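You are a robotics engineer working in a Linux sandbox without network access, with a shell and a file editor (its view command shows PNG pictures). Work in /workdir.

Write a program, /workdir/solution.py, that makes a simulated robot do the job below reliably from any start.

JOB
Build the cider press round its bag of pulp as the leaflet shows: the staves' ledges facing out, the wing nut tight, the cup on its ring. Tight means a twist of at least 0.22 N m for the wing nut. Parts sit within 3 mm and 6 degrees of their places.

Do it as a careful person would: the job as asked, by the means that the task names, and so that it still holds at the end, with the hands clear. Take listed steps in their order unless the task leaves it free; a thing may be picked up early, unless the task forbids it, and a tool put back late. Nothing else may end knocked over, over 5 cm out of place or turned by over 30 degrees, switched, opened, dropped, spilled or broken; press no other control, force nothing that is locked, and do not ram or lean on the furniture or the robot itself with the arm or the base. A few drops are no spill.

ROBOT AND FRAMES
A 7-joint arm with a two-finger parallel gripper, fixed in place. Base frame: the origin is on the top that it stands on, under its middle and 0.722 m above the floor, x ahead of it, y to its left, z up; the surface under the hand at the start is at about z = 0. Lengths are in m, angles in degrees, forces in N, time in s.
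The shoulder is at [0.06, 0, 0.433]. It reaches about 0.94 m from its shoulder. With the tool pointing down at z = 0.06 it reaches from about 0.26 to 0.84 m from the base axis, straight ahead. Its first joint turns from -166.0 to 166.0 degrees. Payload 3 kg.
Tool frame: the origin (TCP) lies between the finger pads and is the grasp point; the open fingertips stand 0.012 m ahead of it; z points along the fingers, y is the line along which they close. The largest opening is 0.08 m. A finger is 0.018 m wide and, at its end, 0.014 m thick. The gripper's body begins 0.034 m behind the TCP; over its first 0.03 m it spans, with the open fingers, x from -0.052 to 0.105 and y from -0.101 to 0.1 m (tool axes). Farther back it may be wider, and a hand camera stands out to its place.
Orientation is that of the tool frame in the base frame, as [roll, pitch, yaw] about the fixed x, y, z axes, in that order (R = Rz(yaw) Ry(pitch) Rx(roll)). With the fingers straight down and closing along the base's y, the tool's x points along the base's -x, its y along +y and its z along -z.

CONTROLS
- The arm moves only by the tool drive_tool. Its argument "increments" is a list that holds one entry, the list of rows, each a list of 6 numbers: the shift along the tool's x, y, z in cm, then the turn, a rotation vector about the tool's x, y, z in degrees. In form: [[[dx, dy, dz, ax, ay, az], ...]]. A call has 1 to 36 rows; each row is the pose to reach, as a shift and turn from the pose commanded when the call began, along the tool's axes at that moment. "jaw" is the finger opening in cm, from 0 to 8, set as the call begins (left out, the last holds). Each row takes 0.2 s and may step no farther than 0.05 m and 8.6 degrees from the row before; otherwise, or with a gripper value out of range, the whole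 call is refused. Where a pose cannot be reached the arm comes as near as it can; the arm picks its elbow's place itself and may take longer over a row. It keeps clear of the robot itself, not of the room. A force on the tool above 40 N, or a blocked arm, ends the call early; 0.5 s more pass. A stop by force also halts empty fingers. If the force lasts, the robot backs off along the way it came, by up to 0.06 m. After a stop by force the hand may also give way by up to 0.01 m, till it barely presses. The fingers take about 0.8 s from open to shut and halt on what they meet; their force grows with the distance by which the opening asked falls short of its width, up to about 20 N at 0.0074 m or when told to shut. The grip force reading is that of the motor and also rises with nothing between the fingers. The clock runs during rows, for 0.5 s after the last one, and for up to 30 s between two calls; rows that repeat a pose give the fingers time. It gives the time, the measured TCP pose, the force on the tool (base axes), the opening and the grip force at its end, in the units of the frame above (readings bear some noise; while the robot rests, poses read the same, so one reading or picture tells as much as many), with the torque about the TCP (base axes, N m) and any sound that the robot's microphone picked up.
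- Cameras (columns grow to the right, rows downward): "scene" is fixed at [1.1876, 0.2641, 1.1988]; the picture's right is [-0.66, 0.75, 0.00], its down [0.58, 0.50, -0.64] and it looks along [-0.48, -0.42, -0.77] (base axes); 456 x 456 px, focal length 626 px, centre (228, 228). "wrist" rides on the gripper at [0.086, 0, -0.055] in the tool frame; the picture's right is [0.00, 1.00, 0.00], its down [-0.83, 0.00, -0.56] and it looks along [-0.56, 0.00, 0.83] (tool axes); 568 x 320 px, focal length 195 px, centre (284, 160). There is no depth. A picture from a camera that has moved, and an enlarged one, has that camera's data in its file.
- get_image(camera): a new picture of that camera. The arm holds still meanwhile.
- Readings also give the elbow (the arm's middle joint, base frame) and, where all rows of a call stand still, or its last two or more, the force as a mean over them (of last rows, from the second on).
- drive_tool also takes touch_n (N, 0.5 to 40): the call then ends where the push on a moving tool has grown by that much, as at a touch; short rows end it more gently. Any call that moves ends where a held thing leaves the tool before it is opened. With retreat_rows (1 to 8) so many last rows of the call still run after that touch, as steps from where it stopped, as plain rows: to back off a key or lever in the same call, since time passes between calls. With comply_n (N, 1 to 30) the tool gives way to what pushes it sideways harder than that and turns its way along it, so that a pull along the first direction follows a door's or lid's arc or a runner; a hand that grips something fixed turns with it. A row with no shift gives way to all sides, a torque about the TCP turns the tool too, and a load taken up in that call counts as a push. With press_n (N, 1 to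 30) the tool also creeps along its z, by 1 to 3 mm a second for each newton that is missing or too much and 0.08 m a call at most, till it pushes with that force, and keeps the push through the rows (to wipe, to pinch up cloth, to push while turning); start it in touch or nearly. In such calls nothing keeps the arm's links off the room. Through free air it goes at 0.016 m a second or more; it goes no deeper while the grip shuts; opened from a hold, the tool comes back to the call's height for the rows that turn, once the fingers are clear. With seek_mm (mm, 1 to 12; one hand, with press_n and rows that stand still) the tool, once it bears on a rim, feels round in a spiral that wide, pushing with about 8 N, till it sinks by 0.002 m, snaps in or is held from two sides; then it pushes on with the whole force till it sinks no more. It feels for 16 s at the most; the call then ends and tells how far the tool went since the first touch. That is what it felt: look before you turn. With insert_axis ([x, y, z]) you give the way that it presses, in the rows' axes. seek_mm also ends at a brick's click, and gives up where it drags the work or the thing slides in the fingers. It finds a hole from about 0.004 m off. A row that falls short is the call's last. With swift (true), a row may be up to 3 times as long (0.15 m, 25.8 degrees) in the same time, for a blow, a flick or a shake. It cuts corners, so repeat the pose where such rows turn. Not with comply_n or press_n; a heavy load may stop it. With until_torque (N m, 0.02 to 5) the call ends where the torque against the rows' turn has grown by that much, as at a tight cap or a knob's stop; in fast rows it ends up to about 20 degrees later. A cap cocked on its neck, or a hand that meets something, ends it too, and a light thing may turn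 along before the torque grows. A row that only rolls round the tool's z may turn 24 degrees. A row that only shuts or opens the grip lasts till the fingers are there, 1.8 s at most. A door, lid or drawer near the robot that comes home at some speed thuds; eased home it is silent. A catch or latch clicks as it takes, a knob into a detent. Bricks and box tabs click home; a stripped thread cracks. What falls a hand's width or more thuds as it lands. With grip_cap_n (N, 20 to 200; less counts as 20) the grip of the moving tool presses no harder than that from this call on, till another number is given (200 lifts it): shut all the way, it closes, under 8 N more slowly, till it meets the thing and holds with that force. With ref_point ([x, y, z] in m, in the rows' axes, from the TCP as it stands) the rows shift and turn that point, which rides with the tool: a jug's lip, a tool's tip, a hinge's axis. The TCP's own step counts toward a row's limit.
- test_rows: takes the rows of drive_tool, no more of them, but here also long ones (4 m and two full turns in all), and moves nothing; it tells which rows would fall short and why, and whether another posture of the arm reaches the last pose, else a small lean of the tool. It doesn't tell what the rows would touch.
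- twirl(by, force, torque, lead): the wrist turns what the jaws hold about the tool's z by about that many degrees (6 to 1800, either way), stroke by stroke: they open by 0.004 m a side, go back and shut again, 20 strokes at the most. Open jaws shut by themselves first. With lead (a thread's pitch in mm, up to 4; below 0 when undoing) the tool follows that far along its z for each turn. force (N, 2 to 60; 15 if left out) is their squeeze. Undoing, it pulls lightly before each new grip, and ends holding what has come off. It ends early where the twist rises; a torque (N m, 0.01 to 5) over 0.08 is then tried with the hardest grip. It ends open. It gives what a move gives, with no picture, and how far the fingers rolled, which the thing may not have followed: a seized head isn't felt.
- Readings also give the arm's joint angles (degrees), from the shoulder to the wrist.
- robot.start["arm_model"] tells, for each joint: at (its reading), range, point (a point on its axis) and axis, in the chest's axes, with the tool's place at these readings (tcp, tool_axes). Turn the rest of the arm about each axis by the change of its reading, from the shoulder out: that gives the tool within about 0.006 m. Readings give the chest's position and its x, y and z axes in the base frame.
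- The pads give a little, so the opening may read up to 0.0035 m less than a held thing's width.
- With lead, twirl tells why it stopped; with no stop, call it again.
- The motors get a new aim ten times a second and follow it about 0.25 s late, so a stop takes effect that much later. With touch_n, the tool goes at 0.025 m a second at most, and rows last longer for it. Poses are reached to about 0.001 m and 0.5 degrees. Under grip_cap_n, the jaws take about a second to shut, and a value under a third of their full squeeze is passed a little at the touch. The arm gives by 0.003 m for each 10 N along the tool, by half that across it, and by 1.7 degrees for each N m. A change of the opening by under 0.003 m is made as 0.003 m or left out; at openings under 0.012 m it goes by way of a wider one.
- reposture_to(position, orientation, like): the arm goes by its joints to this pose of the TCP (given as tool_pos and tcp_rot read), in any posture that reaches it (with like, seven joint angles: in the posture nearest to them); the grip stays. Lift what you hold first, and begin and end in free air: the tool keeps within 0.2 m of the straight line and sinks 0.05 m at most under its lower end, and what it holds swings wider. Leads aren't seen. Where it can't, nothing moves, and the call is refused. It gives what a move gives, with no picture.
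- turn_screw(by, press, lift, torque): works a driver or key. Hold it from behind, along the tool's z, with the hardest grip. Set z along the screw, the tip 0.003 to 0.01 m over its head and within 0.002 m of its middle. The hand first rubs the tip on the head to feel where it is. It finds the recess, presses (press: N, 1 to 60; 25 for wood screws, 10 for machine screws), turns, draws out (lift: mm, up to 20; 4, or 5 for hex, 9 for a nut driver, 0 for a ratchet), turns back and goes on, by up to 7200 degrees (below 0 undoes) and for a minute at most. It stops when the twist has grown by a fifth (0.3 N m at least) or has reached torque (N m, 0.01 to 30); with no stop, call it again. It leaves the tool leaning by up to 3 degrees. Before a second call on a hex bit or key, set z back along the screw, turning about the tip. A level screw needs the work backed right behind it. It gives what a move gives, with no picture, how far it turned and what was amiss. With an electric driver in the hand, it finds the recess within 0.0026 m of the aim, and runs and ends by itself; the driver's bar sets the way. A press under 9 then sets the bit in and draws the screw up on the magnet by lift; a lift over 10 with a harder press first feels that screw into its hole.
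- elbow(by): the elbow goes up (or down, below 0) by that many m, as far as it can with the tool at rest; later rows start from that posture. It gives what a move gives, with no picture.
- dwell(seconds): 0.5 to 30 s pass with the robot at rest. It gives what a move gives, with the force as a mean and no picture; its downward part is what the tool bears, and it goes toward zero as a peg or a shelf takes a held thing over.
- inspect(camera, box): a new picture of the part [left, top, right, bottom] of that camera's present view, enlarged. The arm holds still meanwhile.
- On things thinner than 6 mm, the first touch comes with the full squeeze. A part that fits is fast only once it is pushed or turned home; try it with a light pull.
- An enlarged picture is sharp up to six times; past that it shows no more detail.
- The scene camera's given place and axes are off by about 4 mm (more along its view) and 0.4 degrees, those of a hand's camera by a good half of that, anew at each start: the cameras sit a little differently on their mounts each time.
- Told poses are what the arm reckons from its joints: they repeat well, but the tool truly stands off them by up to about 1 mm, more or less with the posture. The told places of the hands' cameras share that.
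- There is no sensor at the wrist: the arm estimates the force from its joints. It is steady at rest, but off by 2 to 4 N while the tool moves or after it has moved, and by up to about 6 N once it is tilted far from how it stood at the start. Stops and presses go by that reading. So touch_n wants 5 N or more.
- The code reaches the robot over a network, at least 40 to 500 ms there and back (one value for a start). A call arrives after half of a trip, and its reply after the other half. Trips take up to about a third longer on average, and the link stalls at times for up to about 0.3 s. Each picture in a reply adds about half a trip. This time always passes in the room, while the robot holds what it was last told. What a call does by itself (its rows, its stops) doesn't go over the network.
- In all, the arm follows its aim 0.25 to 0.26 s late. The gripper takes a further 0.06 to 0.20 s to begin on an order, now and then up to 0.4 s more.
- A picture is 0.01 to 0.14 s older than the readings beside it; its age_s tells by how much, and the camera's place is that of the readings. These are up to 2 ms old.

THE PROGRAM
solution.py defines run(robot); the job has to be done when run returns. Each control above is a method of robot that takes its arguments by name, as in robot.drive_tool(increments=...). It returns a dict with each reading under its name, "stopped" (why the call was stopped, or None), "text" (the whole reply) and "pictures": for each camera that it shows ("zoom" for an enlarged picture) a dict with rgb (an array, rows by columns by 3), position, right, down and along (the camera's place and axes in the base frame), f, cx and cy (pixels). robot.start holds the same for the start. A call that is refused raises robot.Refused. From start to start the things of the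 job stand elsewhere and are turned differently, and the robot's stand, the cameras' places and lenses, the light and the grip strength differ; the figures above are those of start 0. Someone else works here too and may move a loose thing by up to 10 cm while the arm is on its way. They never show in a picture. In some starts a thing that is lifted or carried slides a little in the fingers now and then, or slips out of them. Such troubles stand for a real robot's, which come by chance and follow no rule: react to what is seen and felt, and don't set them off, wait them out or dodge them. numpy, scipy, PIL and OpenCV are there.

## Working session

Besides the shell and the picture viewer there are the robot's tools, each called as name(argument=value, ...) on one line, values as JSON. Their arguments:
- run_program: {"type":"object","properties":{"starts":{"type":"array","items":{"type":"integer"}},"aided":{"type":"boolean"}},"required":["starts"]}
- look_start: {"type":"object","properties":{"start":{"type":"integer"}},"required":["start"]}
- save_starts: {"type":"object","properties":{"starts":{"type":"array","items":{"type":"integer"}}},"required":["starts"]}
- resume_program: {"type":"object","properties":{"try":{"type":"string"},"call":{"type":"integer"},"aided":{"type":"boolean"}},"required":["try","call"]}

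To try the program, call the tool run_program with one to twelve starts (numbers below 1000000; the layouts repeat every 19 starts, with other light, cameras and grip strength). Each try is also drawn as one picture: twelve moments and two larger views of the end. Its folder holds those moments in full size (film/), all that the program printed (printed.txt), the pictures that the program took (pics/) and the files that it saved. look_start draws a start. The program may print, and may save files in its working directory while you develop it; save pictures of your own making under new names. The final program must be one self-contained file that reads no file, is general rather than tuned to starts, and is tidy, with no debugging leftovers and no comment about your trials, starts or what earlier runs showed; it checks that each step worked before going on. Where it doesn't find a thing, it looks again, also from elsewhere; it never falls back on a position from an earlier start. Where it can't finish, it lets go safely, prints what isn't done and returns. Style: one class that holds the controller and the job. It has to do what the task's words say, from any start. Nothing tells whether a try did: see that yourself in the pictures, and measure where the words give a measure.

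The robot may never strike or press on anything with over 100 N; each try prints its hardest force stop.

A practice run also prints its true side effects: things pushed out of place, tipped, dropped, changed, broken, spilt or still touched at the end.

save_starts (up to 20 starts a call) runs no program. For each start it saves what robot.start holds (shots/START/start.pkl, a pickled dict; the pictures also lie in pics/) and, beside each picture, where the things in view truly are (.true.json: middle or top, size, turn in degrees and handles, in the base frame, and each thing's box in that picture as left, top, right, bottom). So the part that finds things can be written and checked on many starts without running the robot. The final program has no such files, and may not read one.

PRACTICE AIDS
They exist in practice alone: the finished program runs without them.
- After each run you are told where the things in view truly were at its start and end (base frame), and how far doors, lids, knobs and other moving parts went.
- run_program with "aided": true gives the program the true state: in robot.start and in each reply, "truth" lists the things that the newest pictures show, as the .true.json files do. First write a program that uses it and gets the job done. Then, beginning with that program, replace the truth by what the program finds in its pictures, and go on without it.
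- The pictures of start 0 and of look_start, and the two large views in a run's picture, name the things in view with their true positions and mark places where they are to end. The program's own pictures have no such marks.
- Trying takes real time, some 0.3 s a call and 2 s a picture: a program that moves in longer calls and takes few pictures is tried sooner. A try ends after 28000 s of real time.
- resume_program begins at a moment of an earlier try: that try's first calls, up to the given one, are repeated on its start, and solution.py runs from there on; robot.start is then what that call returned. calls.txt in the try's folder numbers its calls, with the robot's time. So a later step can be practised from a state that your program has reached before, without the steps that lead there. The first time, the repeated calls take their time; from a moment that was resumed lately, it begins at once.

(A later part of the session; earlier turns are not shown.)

View /workdir/pics/sk.png

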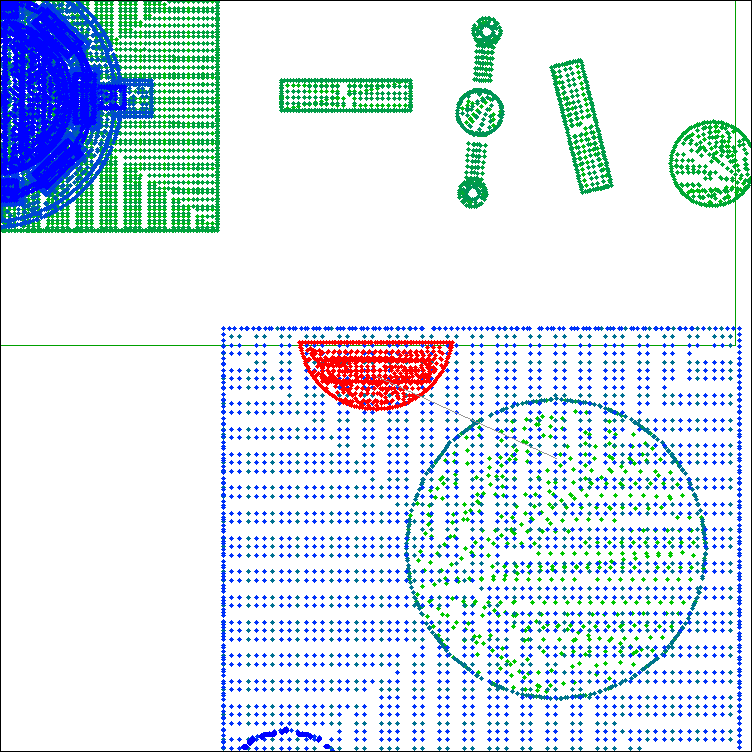

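```bash
cd /workdir; export OMP_NUM_THREADS=1 OPENBLAS_NUM_THREADS=1; grep -n -A48 "^== 760" runs/023_start55/log.txt | cut -c1-330 | grep -v "round" | head -60; python3 - <<'E'
import sys; sys.path.insert(0,'/workdir/dev')
from t_state import *
job=getjob('023_start55',9)
for t in job.loose(): print(t.name,show(t.pose))
E
```

```text
509:== 760 half plate seat [208.9 184.6   9. ][  0.    0.  -89.9] grip [26.  22.  34.5][180.  40.  90.] [ -62.   82.   52.  147.  -76.   70. -108.] [  38.   22.    6.  128.   27.   63. -156.] 1.0 cpu 61
510-   swing off 4.5 [ -67.   86.   68.  144.  -66.   85. -109.] [ -69.   90.   69.  144.  -69.   89. -108.] None
513-  confirm half plate [209.  184.7   9. ][  0.   0. -90.] moved [0.0001, 0.0933] support 0.78 41.43
514-   [view 157]
515-Setback: a part was not where it had been.
516-   swing off 3.48 [-28.  -7. -22. 149.  10.  81.  48.] [-25.  -7. -25. 149.  10.  81.  48.] None
520-half plate [0.5] [[0.25, False], [0.46, True], [0.49, True], [0.16, False], [0.21, False], [0.31, False], [0.4, False]]
521-  search half plate 4 [['[154.4 -16.1  71.7][166.2  75.9 -14. ]', 0.54], ['[168.2 106.7  21.8][  -1.1  -13.5 -179.7]', 0.5], ['[ 185.6 -121.3   31.9][  0.2  47.4 -90.1]', 0.3]]
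522-   [view 158]
523-   [view 159]
524-   [view 160]
525-   [view 161]
526-   swing off 4.08 [-33.  70.  92. 150. -50. 115.  40.] [-32.  74.  92. 149. -51. 118.  42.] None
527-   swing off 4.12 [ -8.  75. -80. 163.  64. 112. -46.] [ -7.  79. -80. 162.  65. 116. -48.] None
528-half plate [] [[0.19, False], [0.2, False], [0.19, False], [0.26, False], [0.16, False], [0.2, False], [0.64, False], [0.13, False]]
529-  close look half plate 4 [['[168.2 106.7  21.8][  -1.1  -13.5 -179.7]', 0.5], ['[ 185.6 -121.3   31.9][  0.2  47.4 -90.1]', 0.3], ['[147.7   1.7  17.9][-178.8  -25.2  179.8]', 0.38], ['[145.7 -13.5  71.8][166.8  75.6 -12.2]', 0.36]]
530-   [view 162]
531-   [view 163]
532-   [view 164]
533-   [view 165]
534-   swing off 3.07 [ 86.   6. -10. 150.  -6.  67.  36.] [ 89.   6. -13. 150.  -6.  67.  36.] None
535-   swing off 3.02 [ 80.  57. -93. 150.  50. 109. -28.] [ 79.  60. -93. 150.  51. 111. -30.] None
536-   swing off 4.12 [ 76.  62. -80. 155.  60. 104. -35.] [ 77.  66. -80. 155.  62. 107. -36.] None
537-half plate [0.65] [[0.21, False], [0.16, False], [0.16, False], [0.59, True], [0.62, True], [0.62, True], [0.62, True]]
538-  close look half plate 3 [['[ 185.6 -121.3   31.9][  0.2  47.4 -90.1]', 0.3], ['[147.7   1.7  17.9][-178.8  -25.2  179.8]', 0.38], ['[145.7 -13.5  71.8][166.8  75.6 -12.2]', 0.36], ['[144.4 120.1   0. ][   0.     0.  -179.9]', 0.65], ['[149.7 131.9  75.4][179.8  77.4 179.7]', 0.4], ['[210.4 160.3  70.1][-154.3   68.1  109.8
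539-   [view 166]
540-   [view 167]
541-   [view 168]
542-   swing off 3.09 [ 64.  49. -75. 135.  21.  81. -34.] [ 65.  52. -76. 134.  23.  82. -36.] None
543-   swing off 3.04 [ 62.  53. -66. 140.  29.  73. -34.] [ 64.  56. -67. 139.  31.  74. -36.] None
544-half plate [] [[0.24, False], [0.1, False], [0.17, False], [0.24, False], [0.13, False], [0.12, False], [0.14, False], [0.09, False]]
545-  close look half plate 3 [['[147.7   1.7  17.9][-178.8  -25.2  179.8]', 0.38], ['[145.7 -13.5  71.8][166.8  75.6 -12.2]', 0.36], ['[144.4 120.1   0. ][   0.     0.  -179.9]', 0.65], ['[149.7 131.9  75.4][179.8  77.4 179.7]', 0.4], ['[210.4 160.3  70.1][-154.3   68.1  109.8]', 0.33]]
546-   [view 169]
547-   [view 170]
548-   [view 171]
549-== 866 half plate seat [209.  184.7   9. ][  0.   0. -90.] grip [26.  22.  34.5][-180.  -40.  -90.] [ 83.  46. -38. 148.  69.  60. -24.] [ 38.  22.   6. 128.  27.  63.  24.] 1.0 cpu 113
550-   swing off 3.78 [102.  44. -73. 142.  52.  84. -16.] [104.  48. -75. 141.  55.  87. -18.] None
551-   swing off 3.89 [ 97.  49. -61. 144.  62.  78. -23.] [ 99.  53. -63. 144.  64.  81. -24.] None
553-  confirm half plate [210.4 185.1   9. ][  0.   0. -90.] moved [0.0015, 0.001] support 0.83 68.09
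554-   [view 172]
555-  confirm half plate [210.5 185.1   9. ][  0.   0. -90.] moved [0.0001, 0.042] support 0.83 130.87
556-   [view 173]
557-  feel None short [-1.36  0.04  1.3 ] force [ 1.6 -1.9  1.1]
half plate [208.9 184.6   9. ][  0.    0.  -89.9]
half plate [163.7   2.5  14. ][  2.   -7.2 179.9]
wing nut [290.5  51.    9. ][  0.    0.  174.9]
cup [406.4 -31.4   9. ][ 0.   0.  88.8]
disc [ 256.4 -104.     9. ][ 0.   0.  89.7]
block [281.4 -17.    9. ][   0.     0.  -166.1]
block [301.7 140.    9. ][ 0.  0. 90.]
```

```bash
cd /workdir; cat dev/p5_find.py
```

```text
# ---------------------------------------------------------------- finding things

CELL = 0.0025
PAD = 64
LEVEL = MAT_HEIGHT / 2
VOXEL = np.float32([CELL, CELL, LEVEL])
CERTAIN, SURE, LIKELY, POSSIBLE = 0.7, 0.6, 0.42, 0.3
UPRIGHT, FLAT, ON_EDGE = np.eye(4), turn(Y, -90), turn(X, 90)

# For each part: how many there are, and its rests as (attitude, span and step of its turn).
PARTS = {
    "stand": (1, [(UPRIGHT, 360, 4)]),
    "hoop": (1, [(UPRIGHT, 180, 5)]),
    "half plate": (2, [(UPRIGHT, 360, 6)]),
    "wing nut": (1, [(UPRIGHT, 180, 5)]),
    "cup": (1, [(UPRIGHT, 1, 1)]),
    "disc": (1, [(UPRIGHT, 1, 1)]),
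    "block": (2, [(UPRIGHT, 180, 6)]),
    "stave": (8, [(UPRIGHT, 360, 15), (FLAT, 180, 5), (ON_EDGE, 180, 5)]),
}
OVERTURNED = {
    "half plate": [(turn(Y, lean), 360, 8) for lean in (138.5, 180, -125.2, -90)],
    "wing nut": [(turn(X, 90), 360, 5), (turn(X, 180), 180, 5)],
    "cup": [(turn(Y, 85.5), 360, 8), (turn(Y, 180), 1, 1)],
}


def is_green(rgb):
    red, green, blue = np.moveaxis(rgb + 8, -1, 0)
    return (green > 0.91 * red) & (green > 1.16 * blue)


def lattice(frame, half_x, half_y, cell):
    """Points of a level grid round the frame's origin."""
    xs, ys = np.meshgrid(np.arange(-half_x, half_x, cell), np.arange(-half_y, half_y, cell))
    return carry(frame, np.stack([xs, ys, 0 * xs], -1))


def ground(mat, points, border=0.0):
    """Height of the table or the mat under the points."""
    return MAT_HEIGHT * (np.abs(carry(inverse(mat.pose), points)[..., :2]) < MAT_SIZE / 2 + border).all(-1)


def guess_mat(views):
    """The level pose at which the mat covers most of the green in the pictures."""
    best = (-np.inf, None)
    for yaw in np.arange(0, 180, 1.5):
        cells = lattice(shift(0.3, 0, MAT_HEIGHT) @ turn(Z, yaw), 1.0, 1.0, 0.01)
        if yaw == 0:
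            seen = np.array([in_frame(v, cells) for v in views])
            green = np.sum([is_green(sample(v, cells)) for v in views] * seen, 0) / (seen.sum(0) + 0.5)
            green, corner = np.maximum(green - 0.3, -0.05).astype(np.float32), cells[0, 0, :2]
        turned = cv2.remap(green, ((cells[..., :2] - corner) / 0.01).astype(np.float32), None, cv2.INTER_LINEAR)
        cover = cv2.blur(turned, tuple(np.rint(MAT_SIZE / 0.01).astype(int)), borderType=cv2.BORDER_CONSTANT)
        if cover.max() > best[0]:
            best = (cover.max(), pose(cells.reshape(-1, 3)[cover.argmax()] * (X + Y)) @ turn(Z, yaw))
    return best[1]


def edge_field(views, cells, height, masks=None):
    """The edges on which the pictures agree in a level plane: two parts for level ones, one for upright ones.

    With masks, only the pixels that they keep are heeded, and it takes four pictures to agree fully.
    """
    rows, columns = cells.shape[:2]
    plane = np.c_[cells[0, 1] - cells[0, 0], cells[1, 0] - cells[0, 0], cells[0, 0] + height * Z]
    total, count = np.zeros((rows, columns, 3), np.float32), np.ones((rows, columns, 1), np.float32)
    for k, view in enumerate(views):
        lens = np.array([[view.f, 0, view.centre[0]], [0, view.f, view.centre[1]], [0, 0, 1]])
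        warp = lens @ view.pose[:3, :3].T @ (plane - np.outer(view.pose[:3, 3], Z))
        whole = np.ones(view.size[::-1], np.uint8)
        flat, seen, kept = (cv2.warpPerspective(image, warp, (columns, rows), flags=cv2.INTER_LINEAR | cv2.WARP_INVERSE_MAP)
                            for image in (cv2.GaussianBlur(view.image, None, 0.7), whole, masks[k] if masks else whole))
        seen = cv2.erode(seen, np.ones((5, 5)))
        x, y, w, h = cv2.boundingRect(seen)
        if w:
            part = np.s_[y:y + h, x:x + w]
            level = 8 * (cv2.blur(flat[part], (7, 7)) + 20)
            gx, gy = (cv2.Sobel(flat[part], -1, *order) / level for order in ((1, 0), (0, 1)))
            a, b = (cv2.transform(g, np.ones((1, 3))) for g in (gy * gy - gx * gx, -2 * gx * gy))
            size = np.sqrt(cv2.magnitude(a, b)) + 1e-6
            under = np.float32((view.pose[:3, 3] - cells[0, 0]) @ plane[:, :2] / CELL ** 2)
            u, v = np.arange(x, x + w, dtype="f") - under[0], np.arange(y, y + h, dtype="f")[:, None] - under[1]
            upright = (a * (u * u - v * v) + b * 2 * u * v) / (u * u + v * v + 100)
            total[part] += cv2.merge([a, b, upright]) * (seen[part] * kept[part] / (size * (size + 0.06)))[..., None]
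            count[part] += seen[part][..., None]
    return (total / np.maximum(count, 5 if masks else 1)).astype(np.float16)


def resting(shape, attitude):
    """The pose in which the shape, so turned, rests on z = 0 with its middle over the origin."""
    corners = carry(attitude, shape.corners)
    return shift(*-(corners.min(0) + corners.max(0))[:2] / 2, -corners[:, 2].min()) @ attitude


def outline(shape, rest):
    """Edge pieces of a resting shape that show from above: place, direction and weight."""
    mid, along = carry(rest, shape.mid), unit(shape.half @ rest[:3, :3].T)
    eyes = [0.45 * Z + 0.2 * heading(a) for a in range(20, 380, 45)]
    share = np.mean([showing(shape, carry(inverse(rest), eye)) & ~hidden(shape, rest, eye, mid) for eye in eyes], 0)
    keep = np.random.default_rng(0).permutation(np.flatnonzero(share > 0.3))[:90]
    weight = share * np.linalg.norm(shape.half, axis=1) * (1 - 0.3 * np.abs(along[:, 2]))
    return mid[keep], along[keep], weight[keep] / weight[keep].sum()


def propose(name, rests, planes, cells, most):
    """Poses at which the part's outline agrees best with the edge planes, the best first."""
    shape, proposals = SHAPES[name], []
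    across = bearing(cells[0, 1] - cells[0, 0])
    rows, columns = cells.shape[:2]
    for attitude, span, step in rests:
        rest = resting(shape, attitude)
        mid, along, weight = outline(shape, rest)
        best, best_yaw = np.zeros((rows, columns), np.float32), np.zeros((rows, columns))
        for yaw in range(0, span, step):
            offsets = np.rint(carry(turn(Z, yaw), mid) / [CELL, CELL, LEVEL]).astype(int) + [PAD, PAD, 0]
            sectors = np.where(np.abs(along[:, 2]) > 0.7, 12, np.rint((bearing(along.T) + yaw) / 15) % 12).astype(int)
            score = np.zeros((rows, columns), np.float32)
            for (x, y, level), sector, w in zip(offsets, sectors, weight.astype(np.float32)):
                score += w * planes(level, sector)[y:y + rows, x:x + columns]
            best_yaw[score > best] = yaw
            best = np.maximum(best, score)
        peaks = np.argwhere((best == cv2.dilate(best, np.ones((9, 9)))) & (best > 0))
        peaks = peaks[np.argsort(-best[tuple(peaks.T)])[:most]]
        for r, c in peaks:
            proposals.append(((best[r, c] - best[tuple(peaks[-1])]) / 255,
                              pose(cells[r, c]) @ turn(Z, across + best_yaw[r, c]) @ rest))
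    return sorted(proposals, key=lambda proposal: -proposal[0])


def edge_planes(views, cells, mat):
    """A function that gives the edge strengths at a level over the ground, in one of 12 directions or upright."""
    on_mat = ground(mat, cells)[..., None] > 0
    field = lru_cache(maxsize=None)(lambda level: edge_field(views, cells, level * LEVEL))

    @lru_cache(maxsize=None)
    def planes(level, sector):
        edges = np.where(on_mat, field(level + 2), field(level)) @ np.float32(heading(30 * sector) if sector < 12 else Z)
        return np.pad((255 * np.clip(edges, 0, 1) ** 0.7).astype(np.uint8), PAD)

    return planes


def overlap(a, b, depth=MM):
    """Whether two things would cut into each other by more than the depth."""
    for one, other in ((a, b), (b, a)):
        points = carry(inverse(other.pose) @ one.pose, one.shape.core)
        points = points[((points > other.shape.low) & (points < other.shape.high)).all(1) & (other.name != "mat" or points[:, 2] > 0.012)]
        if np.sum(depth_in(other.shape, points).min(1, initial=0.0) < -depth) > 0.04 * min(len(a.shape.core), len(b.shape.core)):
            return True
    return False


def on_brink(thing, mat):
    """Whether the thing lies over the mat's edge or the rack, where it may be tilted."""
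    corners = carry(thing.pose, thing.shape.corners)
    rack = (np.abs(carry(inverse(mat.pose), corners)[:, :2] - (0.28, 0.18)) < (0.13, 0.06)).all(1)
    return rack.any() or ground(mat, corners, 0.003).max() > ground(mat, corners, -0.003).min()


def spun(thing, axis, degrees):
    """A thing like this one, turned about one of its own axes through its middle."""
    middle = pose(thing.shape.centre)
    return make_thing(thing.name, thing.pose @ middle @ turn(axis, degrees) @ inverse(middle))


def likenesses(thing):
    """The thing, and the ways round that a stave can be mistaken for."""
    flips = [] if thing.name != "stave" else [Z] if thing.pose[2, 2] > 0.97 else [X, Y, Z]
    return [thing, *[spun(thing, axis, 180) for axis in flips]]


def sinking(thing, mat):
    """How far the thing reaches into the ground."""
    points = carry(thing.pose, thing.shape.skin)
    return (ground(mat, points, -0.004) - points[:, 2]).max()


def grounded(thing, mat):
    """Takes the small errors of tilt and height out of the fit of a part that rests on the ground."""
    at = pose(middle_of(thing)) @ squared(thing.pose) @ pose(-thing.shape.centre)
    if np.linalg.norm(carry(at, thing.shape.corners) - corners_of(thing), axis=1).max() > 0.002:
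        at = thing.pose
    lift = sinking(make_thing(thing.name, at), mat)
    if abs(lift) < 0.003 and thing.name != "stand":
        thing.pose = shift(z=lift) @ at
    return thing


def examine(guess, views, known, mat, rng, bias=1.0):
    """The best fit of a part that was proposed at about that pose; another way round must beat it by the bias."""
    best = refit(make_thing(guess.name, guess.pose), views, known, leeway(2.5, 0.7, 0.3, 5), rng)
    if on_brink(guess, mat) or best.support < SURE:
        tilted = refit(make_thing(guess.name, guess.pose), views, known, leeway(4, 5, 7, 6), rng)
        best = tilted if tilted.support > 1.15 * best.support and sinking(tilted, mat) < 0.002 else best
    if best.support > POSSIBLE and best.name == "stave":
        fits = [refit(t, views, known, leeway(1.5, 1, 1.5, 3), rng) for t in likenesses(best)]
        log_likeness(fits, views)
        best = max(fits, key=lambda t: t.support * (bias if t is best else 1))
    return grounded(best, mat)


def find_parts(wanted, views, cells, known, mat, rng):
    """Finds, over the cells, as many as it can of the wanted parts (name: count)."""
    planes, found = edge_planes(views, cells, mat), []
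    for name, count in wanted.items():
        taken, fits = [*known, *found], []
        for score, at in propose(name, PARTS[name][1], planes, cells, 30):
            thing = make_thing(name, shift(z=ground(mat, carry(at, SHAPES[name].centre))) @ at)
            enough = len(best_apart(fits, count, SURE)) == count
            if len(fits) > 2 * count + 5 or (enough and score < fits[-1].score - 0.03):
                break
            if not any(overlap(thing, t) for t in taken):
                fits.append(examine(thing, views, taken, mat, rng))
                fits[-1].score = fits[-2].score if enough else score
        chosen = best_apart([t for t in fits if not any(overlap(t, other) for other in taken)], count, LIKELY)
        log(name, [round(t.support, 2) for t in chosen], [(round(t.support, 2), any(overlap(t,c) for c in chosen)) for t in fits if not any(t is c for c in chosen)])
        found += chosen
    return found


def best_apart(fits, count, least):
    """The best borne out of the fits, no two of them in one place."""
    chosen = []
    for thing in sorted(fits, key=lambda t: -t.support):
        if len(chosen) < count and thing.support > least and not any(overlap(thing, t) for t in chosen):
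            chosen.append(thing)
    return chosen



def unexplained(view, known):
    """A mask of the pixels that lie neither on an edge of a known thing nor on the leaflet or the robot's stand."""
    eye, pixels = view.pose[:3, 3], np.stack(np.meshgrid(*[np.arange(2, n, 4) for n in view.size]), -1)
    rays = np.insert((pixels.reshape(-1, 2) - view.centre) / view.f, 2, 1, axis=1) @ view.pose[:3, :3].T
    mask = in_sight(view, eye + rays * (0.03 - eye[2]) / rays[:, 2:], [t for t in known if t.name not in PARTS])
    mask = cv2.resize(np.float32(mask).reshape(pixels.shape[:2]), view.size)
    for thing in known:
        shape = thing.shape
        seen = showing(shape, carry(inverse(thing.pose), eye))
        seen[seen] = in_sight(view, carry(thing.pose, shape.mid[seen]), known)
        ends = carry(thing.pose, np.stack([shape.mid - shape.half, shape.mid + shape.half], 1)[seen])
        cv2.polylines(mask, np.int32(project(view, ends).round()), False, 0, 5)
    return mask


def agreement(shape, pieces, axes, middles, volume):
    """For many poses at once, how well those edge pieces of the shape lie on the edges in the volume."""
    def turned(vectors):
        return (np.float32(axes) @ np.float32(vectors[pieces]).T).transpose(1, 0, 2)

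    voxels = (turned(shape.mid - shape.centre) + np.float32(middles).T[..., None]) / VOXEL[:, None, None]
    edges = volume.reshape(-1, 3).take(np.ravel_multi_index(np.int32(voxels + 0.5), volume.shape[:3], "clip"), 0)
    (x, y, z), up1, up2 = turned(unit(shape.half)), turned(shape.n1)[2], turned(shape.n2)[2]
    weight = np.clip(np.where(shape.sharp[pieces], 0.45 + np.maximum(up1, up2), 1 - np.abs(up1 + up2)), 0, 1)
    along = edges[..., 0] * (x * x - y * y) + edges[..., 1] * 2 * x * y + edges[..., 2] * z * z
    return np.sum(weight * np.sqrt(np.maximum(along, 0)), 1) / (weight.sum(1) + 4)


def swarm(shape, volume, rng, count):
    """Poses by chance, as axes and middles, each with one edge piece of the shape on a strong edge in the volume."""
    odds = np.maximum(np.hypot(volume[..., 0], volume[..., 1]), volume[..., 2]).ravel().astype(float) ** 3 + 1e-12
    voxels = np.unravel_index(rng.choice(len(odds), count, p=odds / odds.sum()), volume.shape[:3])
    yaw = np.arctan2(volume[voxels][:, 1], volume[voxels][:, 0]) / 2 + np.pi * rng.integers(2, size=count)
    angles = np.c_[yaw, rng.uniform(-1.5, 1.5, count) * rng.random(count) ** 2, rng.uniform(0, 2 * np.pi, count)]
    along, side, piece = unit(shape.half), unit(np.cross(shape.half, shape.n1)), rng.integers(len(shape.mid), size=count)
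    axes = Rotation.from_euler("ZYX", angles).as_matrix() @ np.stack([along, side, np.cross(along, side)], 1)[piece]
    return axes, np.transpose(voxels) * VOXEL - np.einsum("nij,nj->ni", axes, (shape.mid - shape.centre)[piece])


def leaders(scores, middles, each, total):
    """The indices of the best scores, but only so many from each region."""
    order = np.argsort(-scores)[:50 * total]
    regions = (middles[order] // 0.03) @ (1, 100, 10000)
    grouped = np.argsort(regions, kind="stable")
    ranks = np.arange(len(order)) - np.searchsorted(regions[grouped], regions[grouped])
    return order[np.sort(grouped[ranks < each])[:total]]


def propose_fallen(name, views, cells, height, known, rng):
    """Poses in any attitude, up to that height, at which the part would explain edges that nothing else does."""
    shape, masks = SHAPES[name], [unexplained(view, known) for view in views]
    volume = np.stack([edge_field(views, cells, z, masks).transpose(1, 0, 2) for z in np.arange(0, height, LEVEL)], 2)
    volume = np.pad(np.float32(volume[1:-1, 1:-1, 1:]), [(1, 1)] * 3 + [(0, 0)])
    soft, odds = gaussian_filter(volume, (1, 1, 0.6, 0)), np.linalg.norm(shape.half, axis=1) * (0.5 + shape.sharp)
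    pieces = rng.choice(len(odds), min(len(odds), 90), False, odds / odds.sum())
    frame, earlier = pose(cells[0, 0]) @ turn(Z, bearing(cells[0, 1] - cells[0, 0])), []
    props = np.concatenate([carry(inverse(frame) @ t.pose, t.shape.marks) for t in known if t.name in PARTS or t.name == "stand"])
    axes, middles = swarm(shape, volume, rng, 1000000)
    lowest = middles[:, 2] + np.concatenate([(some @ (shape.corners - shape.centre).T).min(1) for some in np.split(axes[:, 2], 20)])
    propped = (lowest > -0.008) & (lowest < 0.033)
    propped[lowest > 0.033] = cKDTree(props).query(middles[lowest > 0.033], distance_upper_bound=shape.radius)[0] < 1
    axes, middles = axes[propped], middles[propped]
    scores = np.concatenate([agreement(shape, pieces[:40], *some, soft) for some in zip(np.array_split(axes, 60), np.array_split(middles, 60))])
    for each, total, step, field in ((60, 6000, 3, soft), (25, 2500, 2, soft), (12, 1200, 1.4, soft), (8, 800, 1, volume), (6, 600, 0.7, volume)):
        best = leaders(scores, middles, each, total)
        axes, middles, scores = axes[best], middles[best], np.zeros(len(best))
        for twists in np.linspace(0, 1.4, 20)[:, None, None] * rng.normal(0, step * MM, (20, len(best), 6)):
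            tried = Rotation.from_rotvec(1.6 * twists[:, 3:] / shape.radius).as_matrix() @ axes, middles + twists[:, :3]
            score = agreement(shape, pieces, *tried, field)
            better, scores = score > scores, np.maximum(score, scores)
            axes[better], middles[better] = tried[0][better], tried[1][better]
    for k in leaders(scores, middles, 4, 400):
        at = frame @ pose(middles[k], axes[k]) @ pose(-shape.centre)
        if all(np.percentile(skin.query(carry(at, shape.marks))[0], 90) > 0.006 for skin in earlier):
            earlier.append(cKDTree(carry(at, shape.skin)))
            yield at


def righted(thing):
    """The thing, in that one of the ways round in which it looks the same that is most nearly upright."""
    step = {"block": 90, "disc": 180, "hoop": 180}.get(thing.name, 360)
    at = max((spun(thing, X, a).pose for a in range(0, 360, step)), key=lambda at: at[2, 2])
    thing.pose = at @ turn(Z, bearing(at[2]) * (thing.name in ROUND))
    return thing


def find_lost(name, guesses, views, cells, height, known, mat, rng):
    """The three best fits of a lost part: at the guesses, in its plain rests or, failing these, lying anyhow."""
    def borne(thing, slack=0.008):
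        depth = sinking(thing, mat)
        return depth < slack and (depth > -slack or clearance(thing.shape, thing.pose, clutter) < slack)

    def fits_in(thing):
        return borne(thing, 0.006) and not any(overlap(thing, other, 0.0025) for other in known)

    clutter, fits = make_clutter(known), [examine(make_thing(name, at), views, known, mat, rng) for at in guesses]
    fits = [t for t in fits if not any(overlap(t, other) for other in known if other.name == name)]
    fits += find_parts({name: 1}, views, cells, known, mat, rng)
    if views and name != "stand" and not best_apart(fits, 1, CERTAIN):
        overturned = propose(name, OVERTURNED.get(name, []), edge_planes(views, cells, mat), cells, 30)[:20]
        fallen = [make_thing(name, shift(z=ground(mat, carry(at, SHAPES[name].centre))) @ at) for _, at in overturned]
        fallen += islice(filter(borne, (make_thing(name, at) for at in propose_fallen(name, views, cells, height, known, rng))), 80)
        fallen = list(filter(fits_in, [refit(t, views, known, leeway(3, 3, 4, 4), rng) for t in fallen]))
        fallen = [refit(spun(t, axis, a), views, known, leeway(2, 2, 4, 3), rng)
                  for t in best_apart(fallen, 5, POSSIBLE) for axis, a in ((X, 0), (X, 180), (Z, -15), (Z, 15))]
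        fits += [examine(righted(t), views, known, mat, rng) for t in best_apart(filter(fits_in, fallen), 3, POSSIBLE)]
    return [righted(t) for t in best_apart(filter(borne, fits), 3, POSSIBLE)]
```

```bash
cd /workdir; export OMP_NUM_THREADS=1 OPENBLAS_NUM_THREADS=1; head -30 runs/023_start55/log.txt | grep -v "swing off" | cut -c1-300; python3 - <<'E'
import json,glob,pickle,sys
sys.path.insert(0,'/workdir/dev')
from t_state import *
for n,p in pickle.load(open('/workdir/data/found17.pk','rb')): 
    if n in('half plate','stand','mat'): print(n,show(p))
E
sed -n 511,512p runs/023_start55/log.txt; python3 dev/t_views.py 023_start55 3 0.75 158 159 160 166 167 168
```

```text
mat [0.39 0.35 0.  ] 90.01 [0.69, 3222.61] [ 0.0011 -0.0027 -0.0035  0.0029 -0.0014  0.0001]
stand [0.65] []
hoop [0.68] []
half plate [0.79, 0.53] [[0.26, False], [0.33, False], [0.29, False], [0.3, False], [0.27, False], [0.44, False], [0.33, False], [0.32, False]]
wing nut [0.74] []
cup [0.69] []
disc [0.75] []
block [0.87, 0.8] []
stave [0.77, 0.73, 0.72, 0.72, 0.72, 0.7, 0.65, 0.59] [[0.6, True], [0.28, False], [0.37, False], [0.35, False], [0.35, False], [0.44, False], [0.26, False], [0.25, False], [0.29, False], [0.28, False], [0.37, False], [0.23, False], [0.34, False], [0.21, False]]
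stand [299.5 374.9   9. ][ -0.1  -0.1 -90.1] [0.79, 1740.39] [ 0.0014 -0.0025 -0.0036  0.003  -0.0017  0.0008]
    likeness [0.8, 0.66, 0.38, 0.44]
  confirm stave [119.5 761.9   6.5][-171.4   90.     0. ] moved [0.0009, 0.42] support 0.8 134.43
   [view 1]
== 81 stave seat [182.3 775.5   9. ][  0.    0.  115.8] grip [ 7.  0. 90.][180.   0.   0.] [  67.   84.   39.   38.  -42.   67. -204.] [-22.  28.  62. 152. -62.  28.   6.] 1.0 cpu 20
    round stave [0.12 0.76 0.01] [0.001, 0.29] 0.48 72.78
    round stave [0.29 0.77 0.01] [0.0005, 2.09] 0.76 60.08
    round stave [0.28 0.81 0.01] [0.0005, 3.06] 0.77 62.48
    likeness [0.63, 0.43]
  confirm stave [181.9 774.7   9. ][  0.    0.  115.7] moved [0.0009, 0.0448] support 0.63 49.22
   [view 2]
    likeness [0.76, 0.61]
  confirm stave [182.  774.6   9. ][  0.    0.  115.7] moved [0.0002, 0.0409] support 0.76 87.83
   [view 3]
  feel None short [-0.57 -0.28 -0.7 ] force [ 0.9 -1.3  0.5]
  gripped 0.0318 0.0318 22.5 [ 1.  -1.2  0.7]
  held stave change [-0.12  0.2   0.01 -5.67  4.03  1.6 ] support [0.77, 0.76] 45.03 0.0318
   [view 4]
stand [299.2 374.9   8.5][  0.  -0. -90.]
half plate [209.1 184.7   9.1][ -0.1  -1.  -90. ]
half plate [142.9 247.4  11.8][ -9.3   8.2 128. ]
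mat [394.1 349.5   0. ][ 0.   0.  90.1]
    round half plate [0.16 0.   0.01] [0.0022, 1.03] 0.15 71.76
    round block [0.3  0.14 0.01] [0.0009, 0.17] 0.83 37.08
```

View /workdir/pics/views.png

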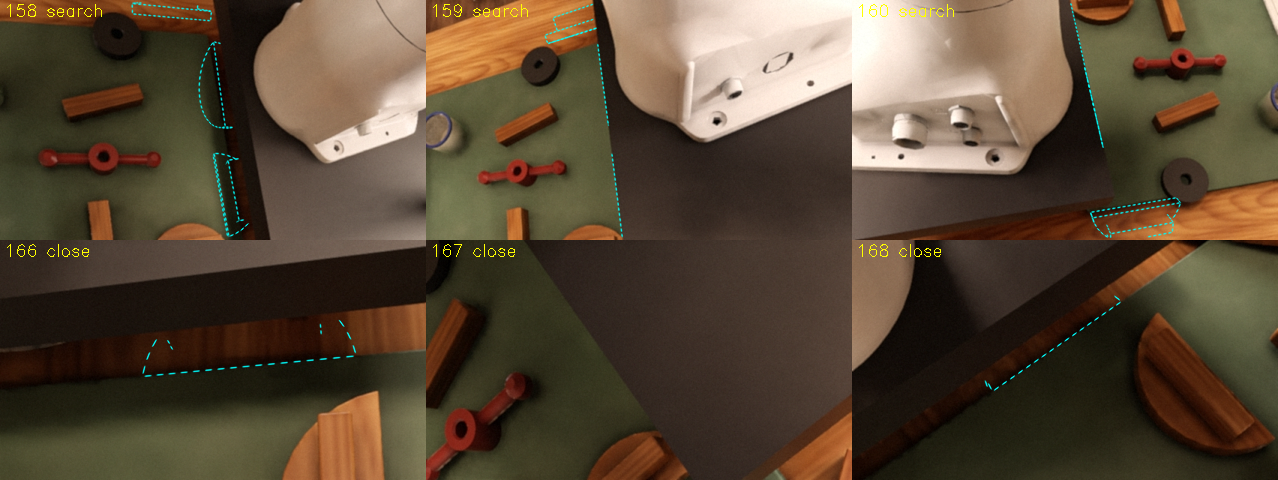

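```bash
cd /workdir; cat dev/p3_vision.py; cat dev/t_find.py; ls data | tr '\n' ' ' | cut -c1-900
```

```text
# ---------------------------------------------------------------- pictures and edge fitting

def leeway(across, up, tilt, yaw):
    """The twists (columns) by which a pose may be off: across and up in mm, tilt and yaw in degrees."""
    return np.diag(np.r_[np.array([across, across, up]) * MM, np.radians([tilt, tilt, yaw])])


def leeway_in_hand(tool, origin, slide, swivel):
    """The same for a thing between the pads: it can slide along them and swivel between them."""
    axes = tool[:3, :3]
    turns = axes * np.radians([0.5, swivel, 1.0])
    return np.block([[axes * np.array([slide, 0.5, slide]) * MM, np.cross(turns.T, origin - tool[:3, 3]).T],
                     [np.zeros((3, 3)), turns]])


STEADY = leeway(0, 0, 0, 0)
JITTER = leeway(0.3, 0.3, 0.04, 0.04)


def make_view(picture, mount=None):
    """A picture with its camera; mount corrects the camera's told pose."""
    axes = Rotation.from_matrix(np.array([picture[k] for k in ("right", "down", "along")]).T)
    told = pose(picture["position"], axes.as_matrix())
    return Record(told=told, pose=told if mount is None else told @ mount, f=picture["f"],
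                  centre=np.array([picture["cx"], picture["cy"]]) - 0.5,
                  size=np.array(picture["rgb"].shape[1::-1]), blockers=[],
                  image=picture["rgb"].astype(np.float32))


def project(view, points):
    local = (points - view.pose[:3, 3]) @ view.pose[:3, :3]
    return view.centre + view.f * local[..., :2] / np.maximum(local[..., 2:], 1e-3)


def in_frame(view, points, border=3):
    pixels = project(view, points)
    return ((pixels > border) & (pixels < view.size - 1 - border)).all(-1)


def sample(view, points, image=None):
    """Picture values at a two-dimensional array of points."""
    pixels = project(view, points).astype(np.float32)
    return cv2.remap(view.image if image is None else image, pixels, None, cv2.INTER_LINEAR,
                     borderMode=cv2.BORDER_REPLICATE)


def in_sight(view, points, others):
    seen = in_frame(view, points)
    for other in [*others, *view.blockers]:
        if seen.any():
            seen[seen] = ~hidden(other.shape, other.pose, view.pose[:3, 3], points[seen])
    return seen


def showing(shape, eye):
    """Which edge pieces are outlines or creases that face the eye (given in the shape's frame)."""
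    face1, face2 = (np.sum(n * (shape.mid - eye), 1) < 0 for n in (shape.n1, shape.n2))
    return (face1 != face2) | (shape.sharp & face1)


def edge_profiles(view, thing, others, reach, steps=41):
    """For each visible edge piece, how edge-like the picture is within reach across it."""
    shape, eye = thing.shape, view.pose[:3, 3]
    mid, half = carry(thing.pose, shape.mid), shape.half @ thing.pose[:3, :3].T
    across = np.cross(half, unit(mid - eye))
    keep = showing(shape, carry(inverse(thing.pose), eye)) & (np.linalg.norm(across, axis=1) > 0.4 * MM)
    keep[keep] = in_sight(view, mid[keep], [thing, *others])
    if not keep.any():
        return None
    mid = carry(thing.pose, (shape.mid + thing.bevel * shape.inward)[keep])
    half, length, across = half[keep], 2 * np.linalg.norm(across[keep], axis=1), unit(across[keep])
    pixel = np.median((mid - eye) @ view.pose[:3, 2]) / view.f
    offsets = np.linspace(-reach, reach, steps)
    step = offsets[1] - offsets[0]
    image = cv2.GaussianBlur(view.image, None, 0.6 * step / pixel) if step > pixel else view.image
    lines = mid[:, None] + offsets[:, None] * across[:, None]
    strip = np.mean([sample(view, lines + s * half[:, None], image) for s in np.linspace(-0.8, 0.8, 5)], 0)
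    width = max(0.7 * pixel / step, 0.8)
    level = gaussian_filter1d(strip, 6 * width, axis=1, mode="nearest")
    level = 0.5 * level + 0.5 * level.mean(2, keepdims=True) + 12
    slope = np.linalg.norm(gaussian_filter1d(strip, width, axis=1, order=1, mode="nearest") / level, axis=2) * width
    return Record(view=view, index=np.flatnonzero(keep), mid=mid, across=across, pixel=pixel, slope=slope,
                  strength=slope / (slope + 0.03), reach=reach, step=step, weight=np.minimum(length / (6 * MM), 1))


def edge_peaks(edges, most=4):
    """Offsets and strengths of the strongest edges found across each piece."""
    before, at, after = edges.slope[:, :-2], edges.slope[:, 1:-1], edges.slope[:, 2:]
    peak = (at >= before) & (at > after)
    fraction = 0.5 * (before - after) / np.minimum(before - 2 * at + after, -1e-9)
    offset = (np.arange(1, at.shape[1] + 1) + fraction * peak) * edges.step - edges.reach
    strength = edges.strength[:, 1:-1] * peak
    best = np.argsort(-strength, axis=1)[:, :most]
    return np.take_along_axis(offset, best, 1), np.take_along_axis(strength, best, 1)


def lever(edges, origin):
    """How a twist about the origin moves each edge piece across itself."""
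    return np.c_[edges.across, np.cross(edges.mid - origin, edges.across)]


def search_pose(thing, views, others, spread, rng):
    """Moves the thing, within about its spread, to where its edges agree best."""
    corners = thing.shape.corners @ thing.pose[:3, :3].T
    swept = np.linalg.norm(spread[:3].T + np.cross(spread[3:].T, corners[:, None]), axis=2).max()
    found = [e for e in (edge_profiles(v, thing, others, np.clip(2.6 * swept, 3 * MM, 25 * MM), 61) for v in views) if e]
    if not found:
        return
    levers = np.concatenate([lever(e, thing.pose[:3, 3]) for e in found]) @ spread / found[0].step
    merit = np.concatenate([(e.strength - gaussian_filter1d(e.strength, max(8, 3 * e.pixel / e.step), axis=1))
                            * e.weight[:, None] for e in found])
    merit[:, [0, -1]] = 0
    chosen = rng.permutation(len(merit))[:400]
    levers, merit, rows = levers[chosen], merit[chosen], np.arange(len(chosen))
    tries = np.r_[np.zeros((1, 6)), rng.normal(size=(2000, 6))]
    for blur in (2.5, 1.8, 1.2, 0.8, 0.6):
        columns = np.clip(np.rint(tries @ levers.T + 30), 0, 60).astype(int)
        score = gaussian_filter1d(merit, blur, axis=1)[rows, columns].mean(1)
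        best = tries[np.argsort(0.001 * np.sum(tries ** 2, 1) - score)[:20]]
        tries = np.r_[best, np.repeat(best, 30, 0) + rng.normal(size=(600, 6)) * blur / 12]
    thing.pose = twisted(thing.pose, spread @ best[0])


def settle_poses(things, spreads, views, others, reach, mount_spread=STEADY, view_spread=STEADY):
    """Least-squares fit of the things' edges to the nearest ones in the pictures.

    Each thing may move by about its spread, and its rounded edges may show a little inside its shape.
    The camera's common error (which is returned) and each picture's own are fitted too.
    """
    found, blocks = [], []
    for (i, thing), (k, view) in product(enumerate(things), enumerate(views)):
        e = edge_profiles(view, thing, [t for t in [*things, *others] if t is not thing], reach)
        if e:
            own = -lever(e, view.pose[:3, 3]) @ np.kron(np.eye(2), view.pose[:3, :3])
            shrink = np.sum(thing.shape.inward[e.index] @ thing.pose[:3, :3].T * e.across, 1)
            blocks.append(np.c_[own, np.kron(np.eye(len(things))[i], lever(e, thing.pose[:3, 3])),
                                np.kron(np.eye(len(views))[k], own), np.outer(shrink, np.eye(len(things))[i])])
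            found.append(e)
    if not found:
        return np.zeros(6)
    scale = block_diag(mount_spread, *spreads, *[view_spread] * len(views), 0.2 * MM * np.eye(len(things)))
    levers = np.concatenate(blocks) @ scale
    offsets, strengths = (np.concatenate(p) for p in zip(*map(edge_peaks, found)))
    noise = np.concatenate([np.full(len(e.mid), 0.15 * MM + 0.3 * e.pixel) for e in found])
    weight = np.concatenate([e.weight for e in found]) / (2 * noise) ** 2
    rows, x = np.arange(len(levers)), np.zeros(len(scale))
    for share in (0.5, 0.4, 0.3, 0.2, 0.15, 0.1):
        width = np.maximum(share * reach, 1.5 * noise)[:, None]
        likely = strengths ** 2 * np.exp(-0.5 * ((offsets - (levers @ x)[:, None]) / width) ** 2)
        best = likely.argmax(1)
        weighted = levers.T * weight * likely[rows, best]
        x = np.linalg.solve(weighted @ levers + np.eye(len(x)), weighted @ offsets[rows, best])
    changes = scale @ x
    for thing, twist, bevel in zip(things, changes[6:-len(things)].reshape(-1, 6), changes[-len(things):]):
        thing.pose, thing.bevel = twisted(thing.pose, twist), np.clip(thing.bevel + bevel, 0, 0.6 * MM)
    return changes[:6]


def edge_support(thing, views, others):
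    """How well (0 to 1) the pictures bear out all of the thing's visible edges, and their count."""
    hits, seen = np.zeros((2, len(thing.shape.mid)))
    for view in views:
        pixel = np.linalg.norm(thing.pose[:3, 3] - view.pose[:3, 3]) / view.f
        e = edge_profiles(view, thing, others, 2 * MM + 2 * pixel, 21)
        if e:
            offset, strength = edge_peaks(e)
            clear = np.minimum(2 * strength / (3 - 2 * strength), 1) ** 2
            hits[e.index] += e.weight * (clear * np.exp(-0.5 * (offset / (0.5 * MM + 0.5 * e.pixel)) ** 2)).max(1)
            seen[e.index] += e.weight
    return (np.maximum(hits / (seen + 1e-9), 0.02) ** 0.2 @ seen / (seen.sum() + 1)) ** 5, seen.sum()


def refit(thing, views, others, spread, rng):
    """Fits the thing to the pictures that show it and notes how well they bear it out."""
    middle = carry(thing.pose, thing.shape.centre)
    views = sorted((v for v in views if in_frame(v, carry(thing.pose, thing.shape.marks)).mean() > 0.15),
                   key=lambda v: np.linalg.norm(v.pose[:3, 3] - middle) / v.f)[:7]
    others = [t for t in others if t is not thing]
    pixel = np.mean([np.linalg.norm(v.pose[:3, 3] - middle) / v.f for v in views] or [0])
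    if np.abs(spread[:3]).max() > 1.6 * MM:
        search_pose(thing, views, others, spread, rng)
    for reach in (2 * MM + 1.5 * pixel, 1 * MM + pixel):
        settle_poses([thing], [spread], views, others, reach, view_spread=JITTER)
    thing.support, thing.evidence = edge_support(thing, views, others)
    return thing
import sys; sys.path.insert(0,'/workdir/dev')
from devlib import *
G=load(*ALL); globals().update(G)
np.set_printoptions(suppress=True,precision=2,linewidth=150,legacy='1.25')
for s in map(int,sys.argv[1:]):
    V,W,tr,mat=matsurvey(G,s); t0=time.time(); rng=np.random.default_rng(0)
    cells=lattice(mat.pose@shift(0,.12),.66,.38,CELL)
    F=find_parts({k:v[0] for k,v in PARTS.items()},V,cells,[mat,make_thing('pedestal',np.eye(4))],mat,rng)
    bad=[]; errs=[]
    for t in tr:
        c=[f for f in F if f.name==t['name']]
        d=[np.linalg.norm(carry(f.pose,f.shape.centre)-t['centre']) for f in c]
        if not d or min(d)>.006: bad.append((t['name'],t['centre'],t['tilt'],min(d or [9]))); continue
        f=c[int(np.argmin(d))]; errs.append(min(d))
        if t['name']=='stave' and t['tilt']<20:
            e=(bearing(f.pose[:3,0])-t['yaw']+180)%360-180
            errs.append(0); print('%.0f'%e,end=' ')
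    print('\n==',s,round(time.time()-t0,1),'s',len(F),'max err %.1f'%(1000*max(errs)),bad)
    pickle.dump([(f.name,f.pose) for f in F]+[('mat',mat.pose)],open('data/found%d.pk'%s,'wb'))
found0.pk found1.pk found10.pk found11.pk found12.pk found13.pk found14.pk found15.pk found16.pk found17.pk found18.pk found2.pk found3.pk found4.pk found5.pk found6.pk found7.pk found8.pk found9.pk mats.pk mounts.pk survey0.pk survey1.pk survey10.pk survey11.pk survey12.pk survey13.pk survey14.pk survey15.pk survey16.pk survey17.pk survey18.pk survey2.pk survey3.pk survey4.pk survey5.pk survey6.pk survey7.pk survey8.pk survey9.pk 
```

```bash
cd /workdir; export OMP_NUM_THREADS=1 OPENBLAS_NUM_THREADS=1; rm -rf /tmp/dev_bak_ctx11; cp -r dev /tmp/dev_bak_ctx11; cp -r data /tmp/data_bak 2>/dev/null; cat dev/t_views.py; sed -n 1,60p dev/devlib.py | cut -c1-200; ls dev
```

```text
"""t_views.py run cols scale n1 n2 ... -> pics/views.png"""
import sys; sys.path.insert(0,'/workdir/dev')
from devlib import *
G=load(*ALL); globals().update(G)
def getview(run,n):
    d=pickle.load(open('%s/v%03d.pk'%(run,n),'rb')); v=Record(**d['view']); v.image=cv2.imread('%s/v%03d.png'%(run,n))[...,::-1].astype(np.float32)
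    v.blockers=[Record(shape=finger_shape(round(2*(b*1000-27.5))),pose=v.tool) for b in d['blockers']]
    return v,[make_thing(*t) for t in d['things']],[make_thing(*t) for t in d['others']],d['tag']
if __name__=='__main__':
    run=glob.glob('runs/%s*'%sys.argv[1])[0]; ims=[]
    for n in sys.argv[4:]:
        v,T,O,tag=getview(run,abs(int(n))); im=overlay(G,v,T if int(n)>0 else [],T+O,float(sys.argv[3])); cv2.putText(im,n+' '+tag,(4,16),0,.55,(0,255,255),1); ims.append(im)
    grid(ims,int(sys.argv[2]),'pics/views.png')
import sys,glob,pickle,json,time,os
def load(*names):
    g={}
    src='\n'.join(open('/workdir/dev/%s.py'%n).read() for n in names)
    open('/tmp/_cat.py','w').write(src)
    exec(compile(src,'/tmp/_cat.py','exec'),g)
    return {k:v for k,v in g.items() if not k.startswith('__')}
import numpy as np, cv2
def cam2pic(c): return dict(position=c.c,right=c.R[0],down=c.R[1],along=c.R[2],f=c.f,cx=c.cx,cy=c.cy,rgb=c.rgb)
def overlay(G,view,things,others=(),scale=2,gain=1.0,crop=None):
    im=np.clip(view.image*gain,0,255).astype(np.uint8)[...,::-1]
    im=cv2.resize(im,None,fx=scale,fy=scale,interpolation=cv2.INTER_CUBIC)
    for t in things:
        e=G['edge_profiles'](view,t,[o for o in others if o is not t],0.001,5)
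        if not e: continue
        h=t.shape.half[e.index]@t.pose[:3,:3].T*0.5
        a=(G['project'](view,e.mid-h)+.5)*scale-.5; b=(G['project'](view,e.mid+h)+.5)*scale-.5
        for p,q in zip(a,b): cv2.line(im,tuple((p*16).astype(int).tolist()),tuple((q*16).astype(int).tolist()),(255,255,0),1,cv2.LINE_AA,4)
    return im
def grid(ims,cols,path):
    h=max(i.shape[0] for i in ims); w=max(i.shape[1] for i in ims)
    W=np.zeros((h*((len(ims)+cols-1)//cols),w*cols,3),np.uint8)
    for k,i in enumerate(ims): W[k//cols*h:k//cols*h+i.shape[0],k%cols*w:k%cols*w+i.shape[1]]=i
    cv2.imwrite(path,W)
def fmt(G,T):
    from scipy.spatial.transform import Rotation
    return '%s %s'%((T[:3,3]*1000).round(1),Rotation.from_matrix(T[:3,:3]).as_euler('xyz',degrees=True).round(2))
def paramfit(G,make,P,free,thing,views,iters=3,reach=0.002,prior=2.0,show=True):
    """dev: fit shape parameters together with pose and per-view errors"""
    globals().update({k:G[k] for k in ('edge_profiles','edge_peaks','lever','twisted','pose','depth_in')})
    from scipy.spatial import cKDTree
    for it in range(iters):
        thing.shape=S=make(P); D=[]
        for k in free:
            Q=dict(P); Q[k]+=0.02; S2=make(Q); d,i=cKDTree(S2.mid).query(S.mid); dd=(S2.mid[i]-S.mid)/0.02; dd[d>1e-4]=0; D.append(dd@thing.pose[:3,:3].T)
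        found=[e for e in (edge_profiles(v,thing,[],reach) for v in views) if e]; B=[]
        for k,e in enumerate(found):
            c=e.view.pose; own=-lever(e,c[:3,3])@np.kron(np.eye(2),c[:3,:3])
            B.append(np.c_[np.array([np.sum(d[e.index]*e.across,1) for d in D]).T*prior,lever(e,thing.pose[:3,3])*[.005,.005,.005,.02,.02,.05],np.kron(np.eye(len(found))[k],own*[.0005,.0005,.0005,.001
        A=np.concatenate(B); off,st=(np.concatenate(p) for p in zip(*map(edge_peaks,found))); x=np.zeros(A.shape[1]); r=np.arange(len(A))
        for w in (.5,.4,.3,.2,.15,.15):
            L=st**2*np.exp(-.5*((off-(A@x)[:,None])/(w*reach))**2); b=L.argmax(1); W=A.T*L[r,b]/.0004**2; H=W@A+np.eye(len(x)); x=np.linalg.solve(H,W@off[r,b])
        for k,v in zip(free,x): P[k]+=v*prior
        n=len(free); thing.pose=twisted(thing.pose,x[n:n+6]*[.005,.005,.005,.02,.02,.05])
        for k,e in enumerate(found): e.view.pose=e.view.pose@twisted(np.eye(4),x[n+6+6*k:n+12+6*k]*[.0005,.0005,.0005,.001,.001,.001])
    thing.shape=make(P); sd=np.sqrt(np.diag(np.linalg.inv(H)))*prior
    if show: print(' '.join('%s=%.2f(%.2f)'%(k,P[k],s) for k,s in zip(free,sd)))
def unpack(G,d,mount=None):
    v=G['Record'](told=d['told'],pose=d['told'] if mount is None else d['told']@mount,f=d['f'],centre=d['centre'],size=d['size'],image=d['image'].astype(np.float32),blockers=[])
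    v.tool=v.told@G['inverse'](G['CAMERA'])
    v.blockers=[G['Record'](shape=G['finger_shape'](d.get('width',80)),pose=v.tool)]
    return v
def survey(G,s):
    V,W,tr=pickle.load(open('/workdir/data/survey%d.pk'%s,'rb'))
    return [unpack(G,v) for v in V],[unpack(G,v) for v in W],tr
def calsurvey(G,s):
    V,W,tr=survey(G,s); mount,S=pickle.load(open('/workdir/data/mounts.pk','rb'))[s]
    for v in V+W: v.pose=v.told@mount
    return V,W,tr,S
NAMES={'press stand':'stand','packing block':'block','iron disc':'disc','enamel cup':'cup'}
__pycache__
base.py
build.py
cal_test.py
dbg.py
devlib.py
droplib.py
droptest.py
ed.py
inject.py
leaf.py
p1_geom.py
p2_arm.py
p3_vision.py
p4_shapes.py
p4b_grips.py
p5_find.py
p6_control.py
p7_plan.py
p8_job.py
resume.py
resume.txt
show_found.py
t_anchor.py
t_case.py
t_cases.py
t_cup.py
t_drag.py
t_drift.py
t_dropview.py
t_eps.py
t_fallen.py
t_find.py
t_fv.py
t_hold.py
t_last4.py
t_leaf.py
t_lost.py
t_map.py
t_mat.py
t_odd.py
t_oddplan.py
t_plan.py
t_ref.py
t_ring.py
t_seats.py
t_sq.py
t_state.py
t_views.py
t_why.py
t_why2.py
tiptest.py
x_drag.py
x_nut.py
x_socket.py
```

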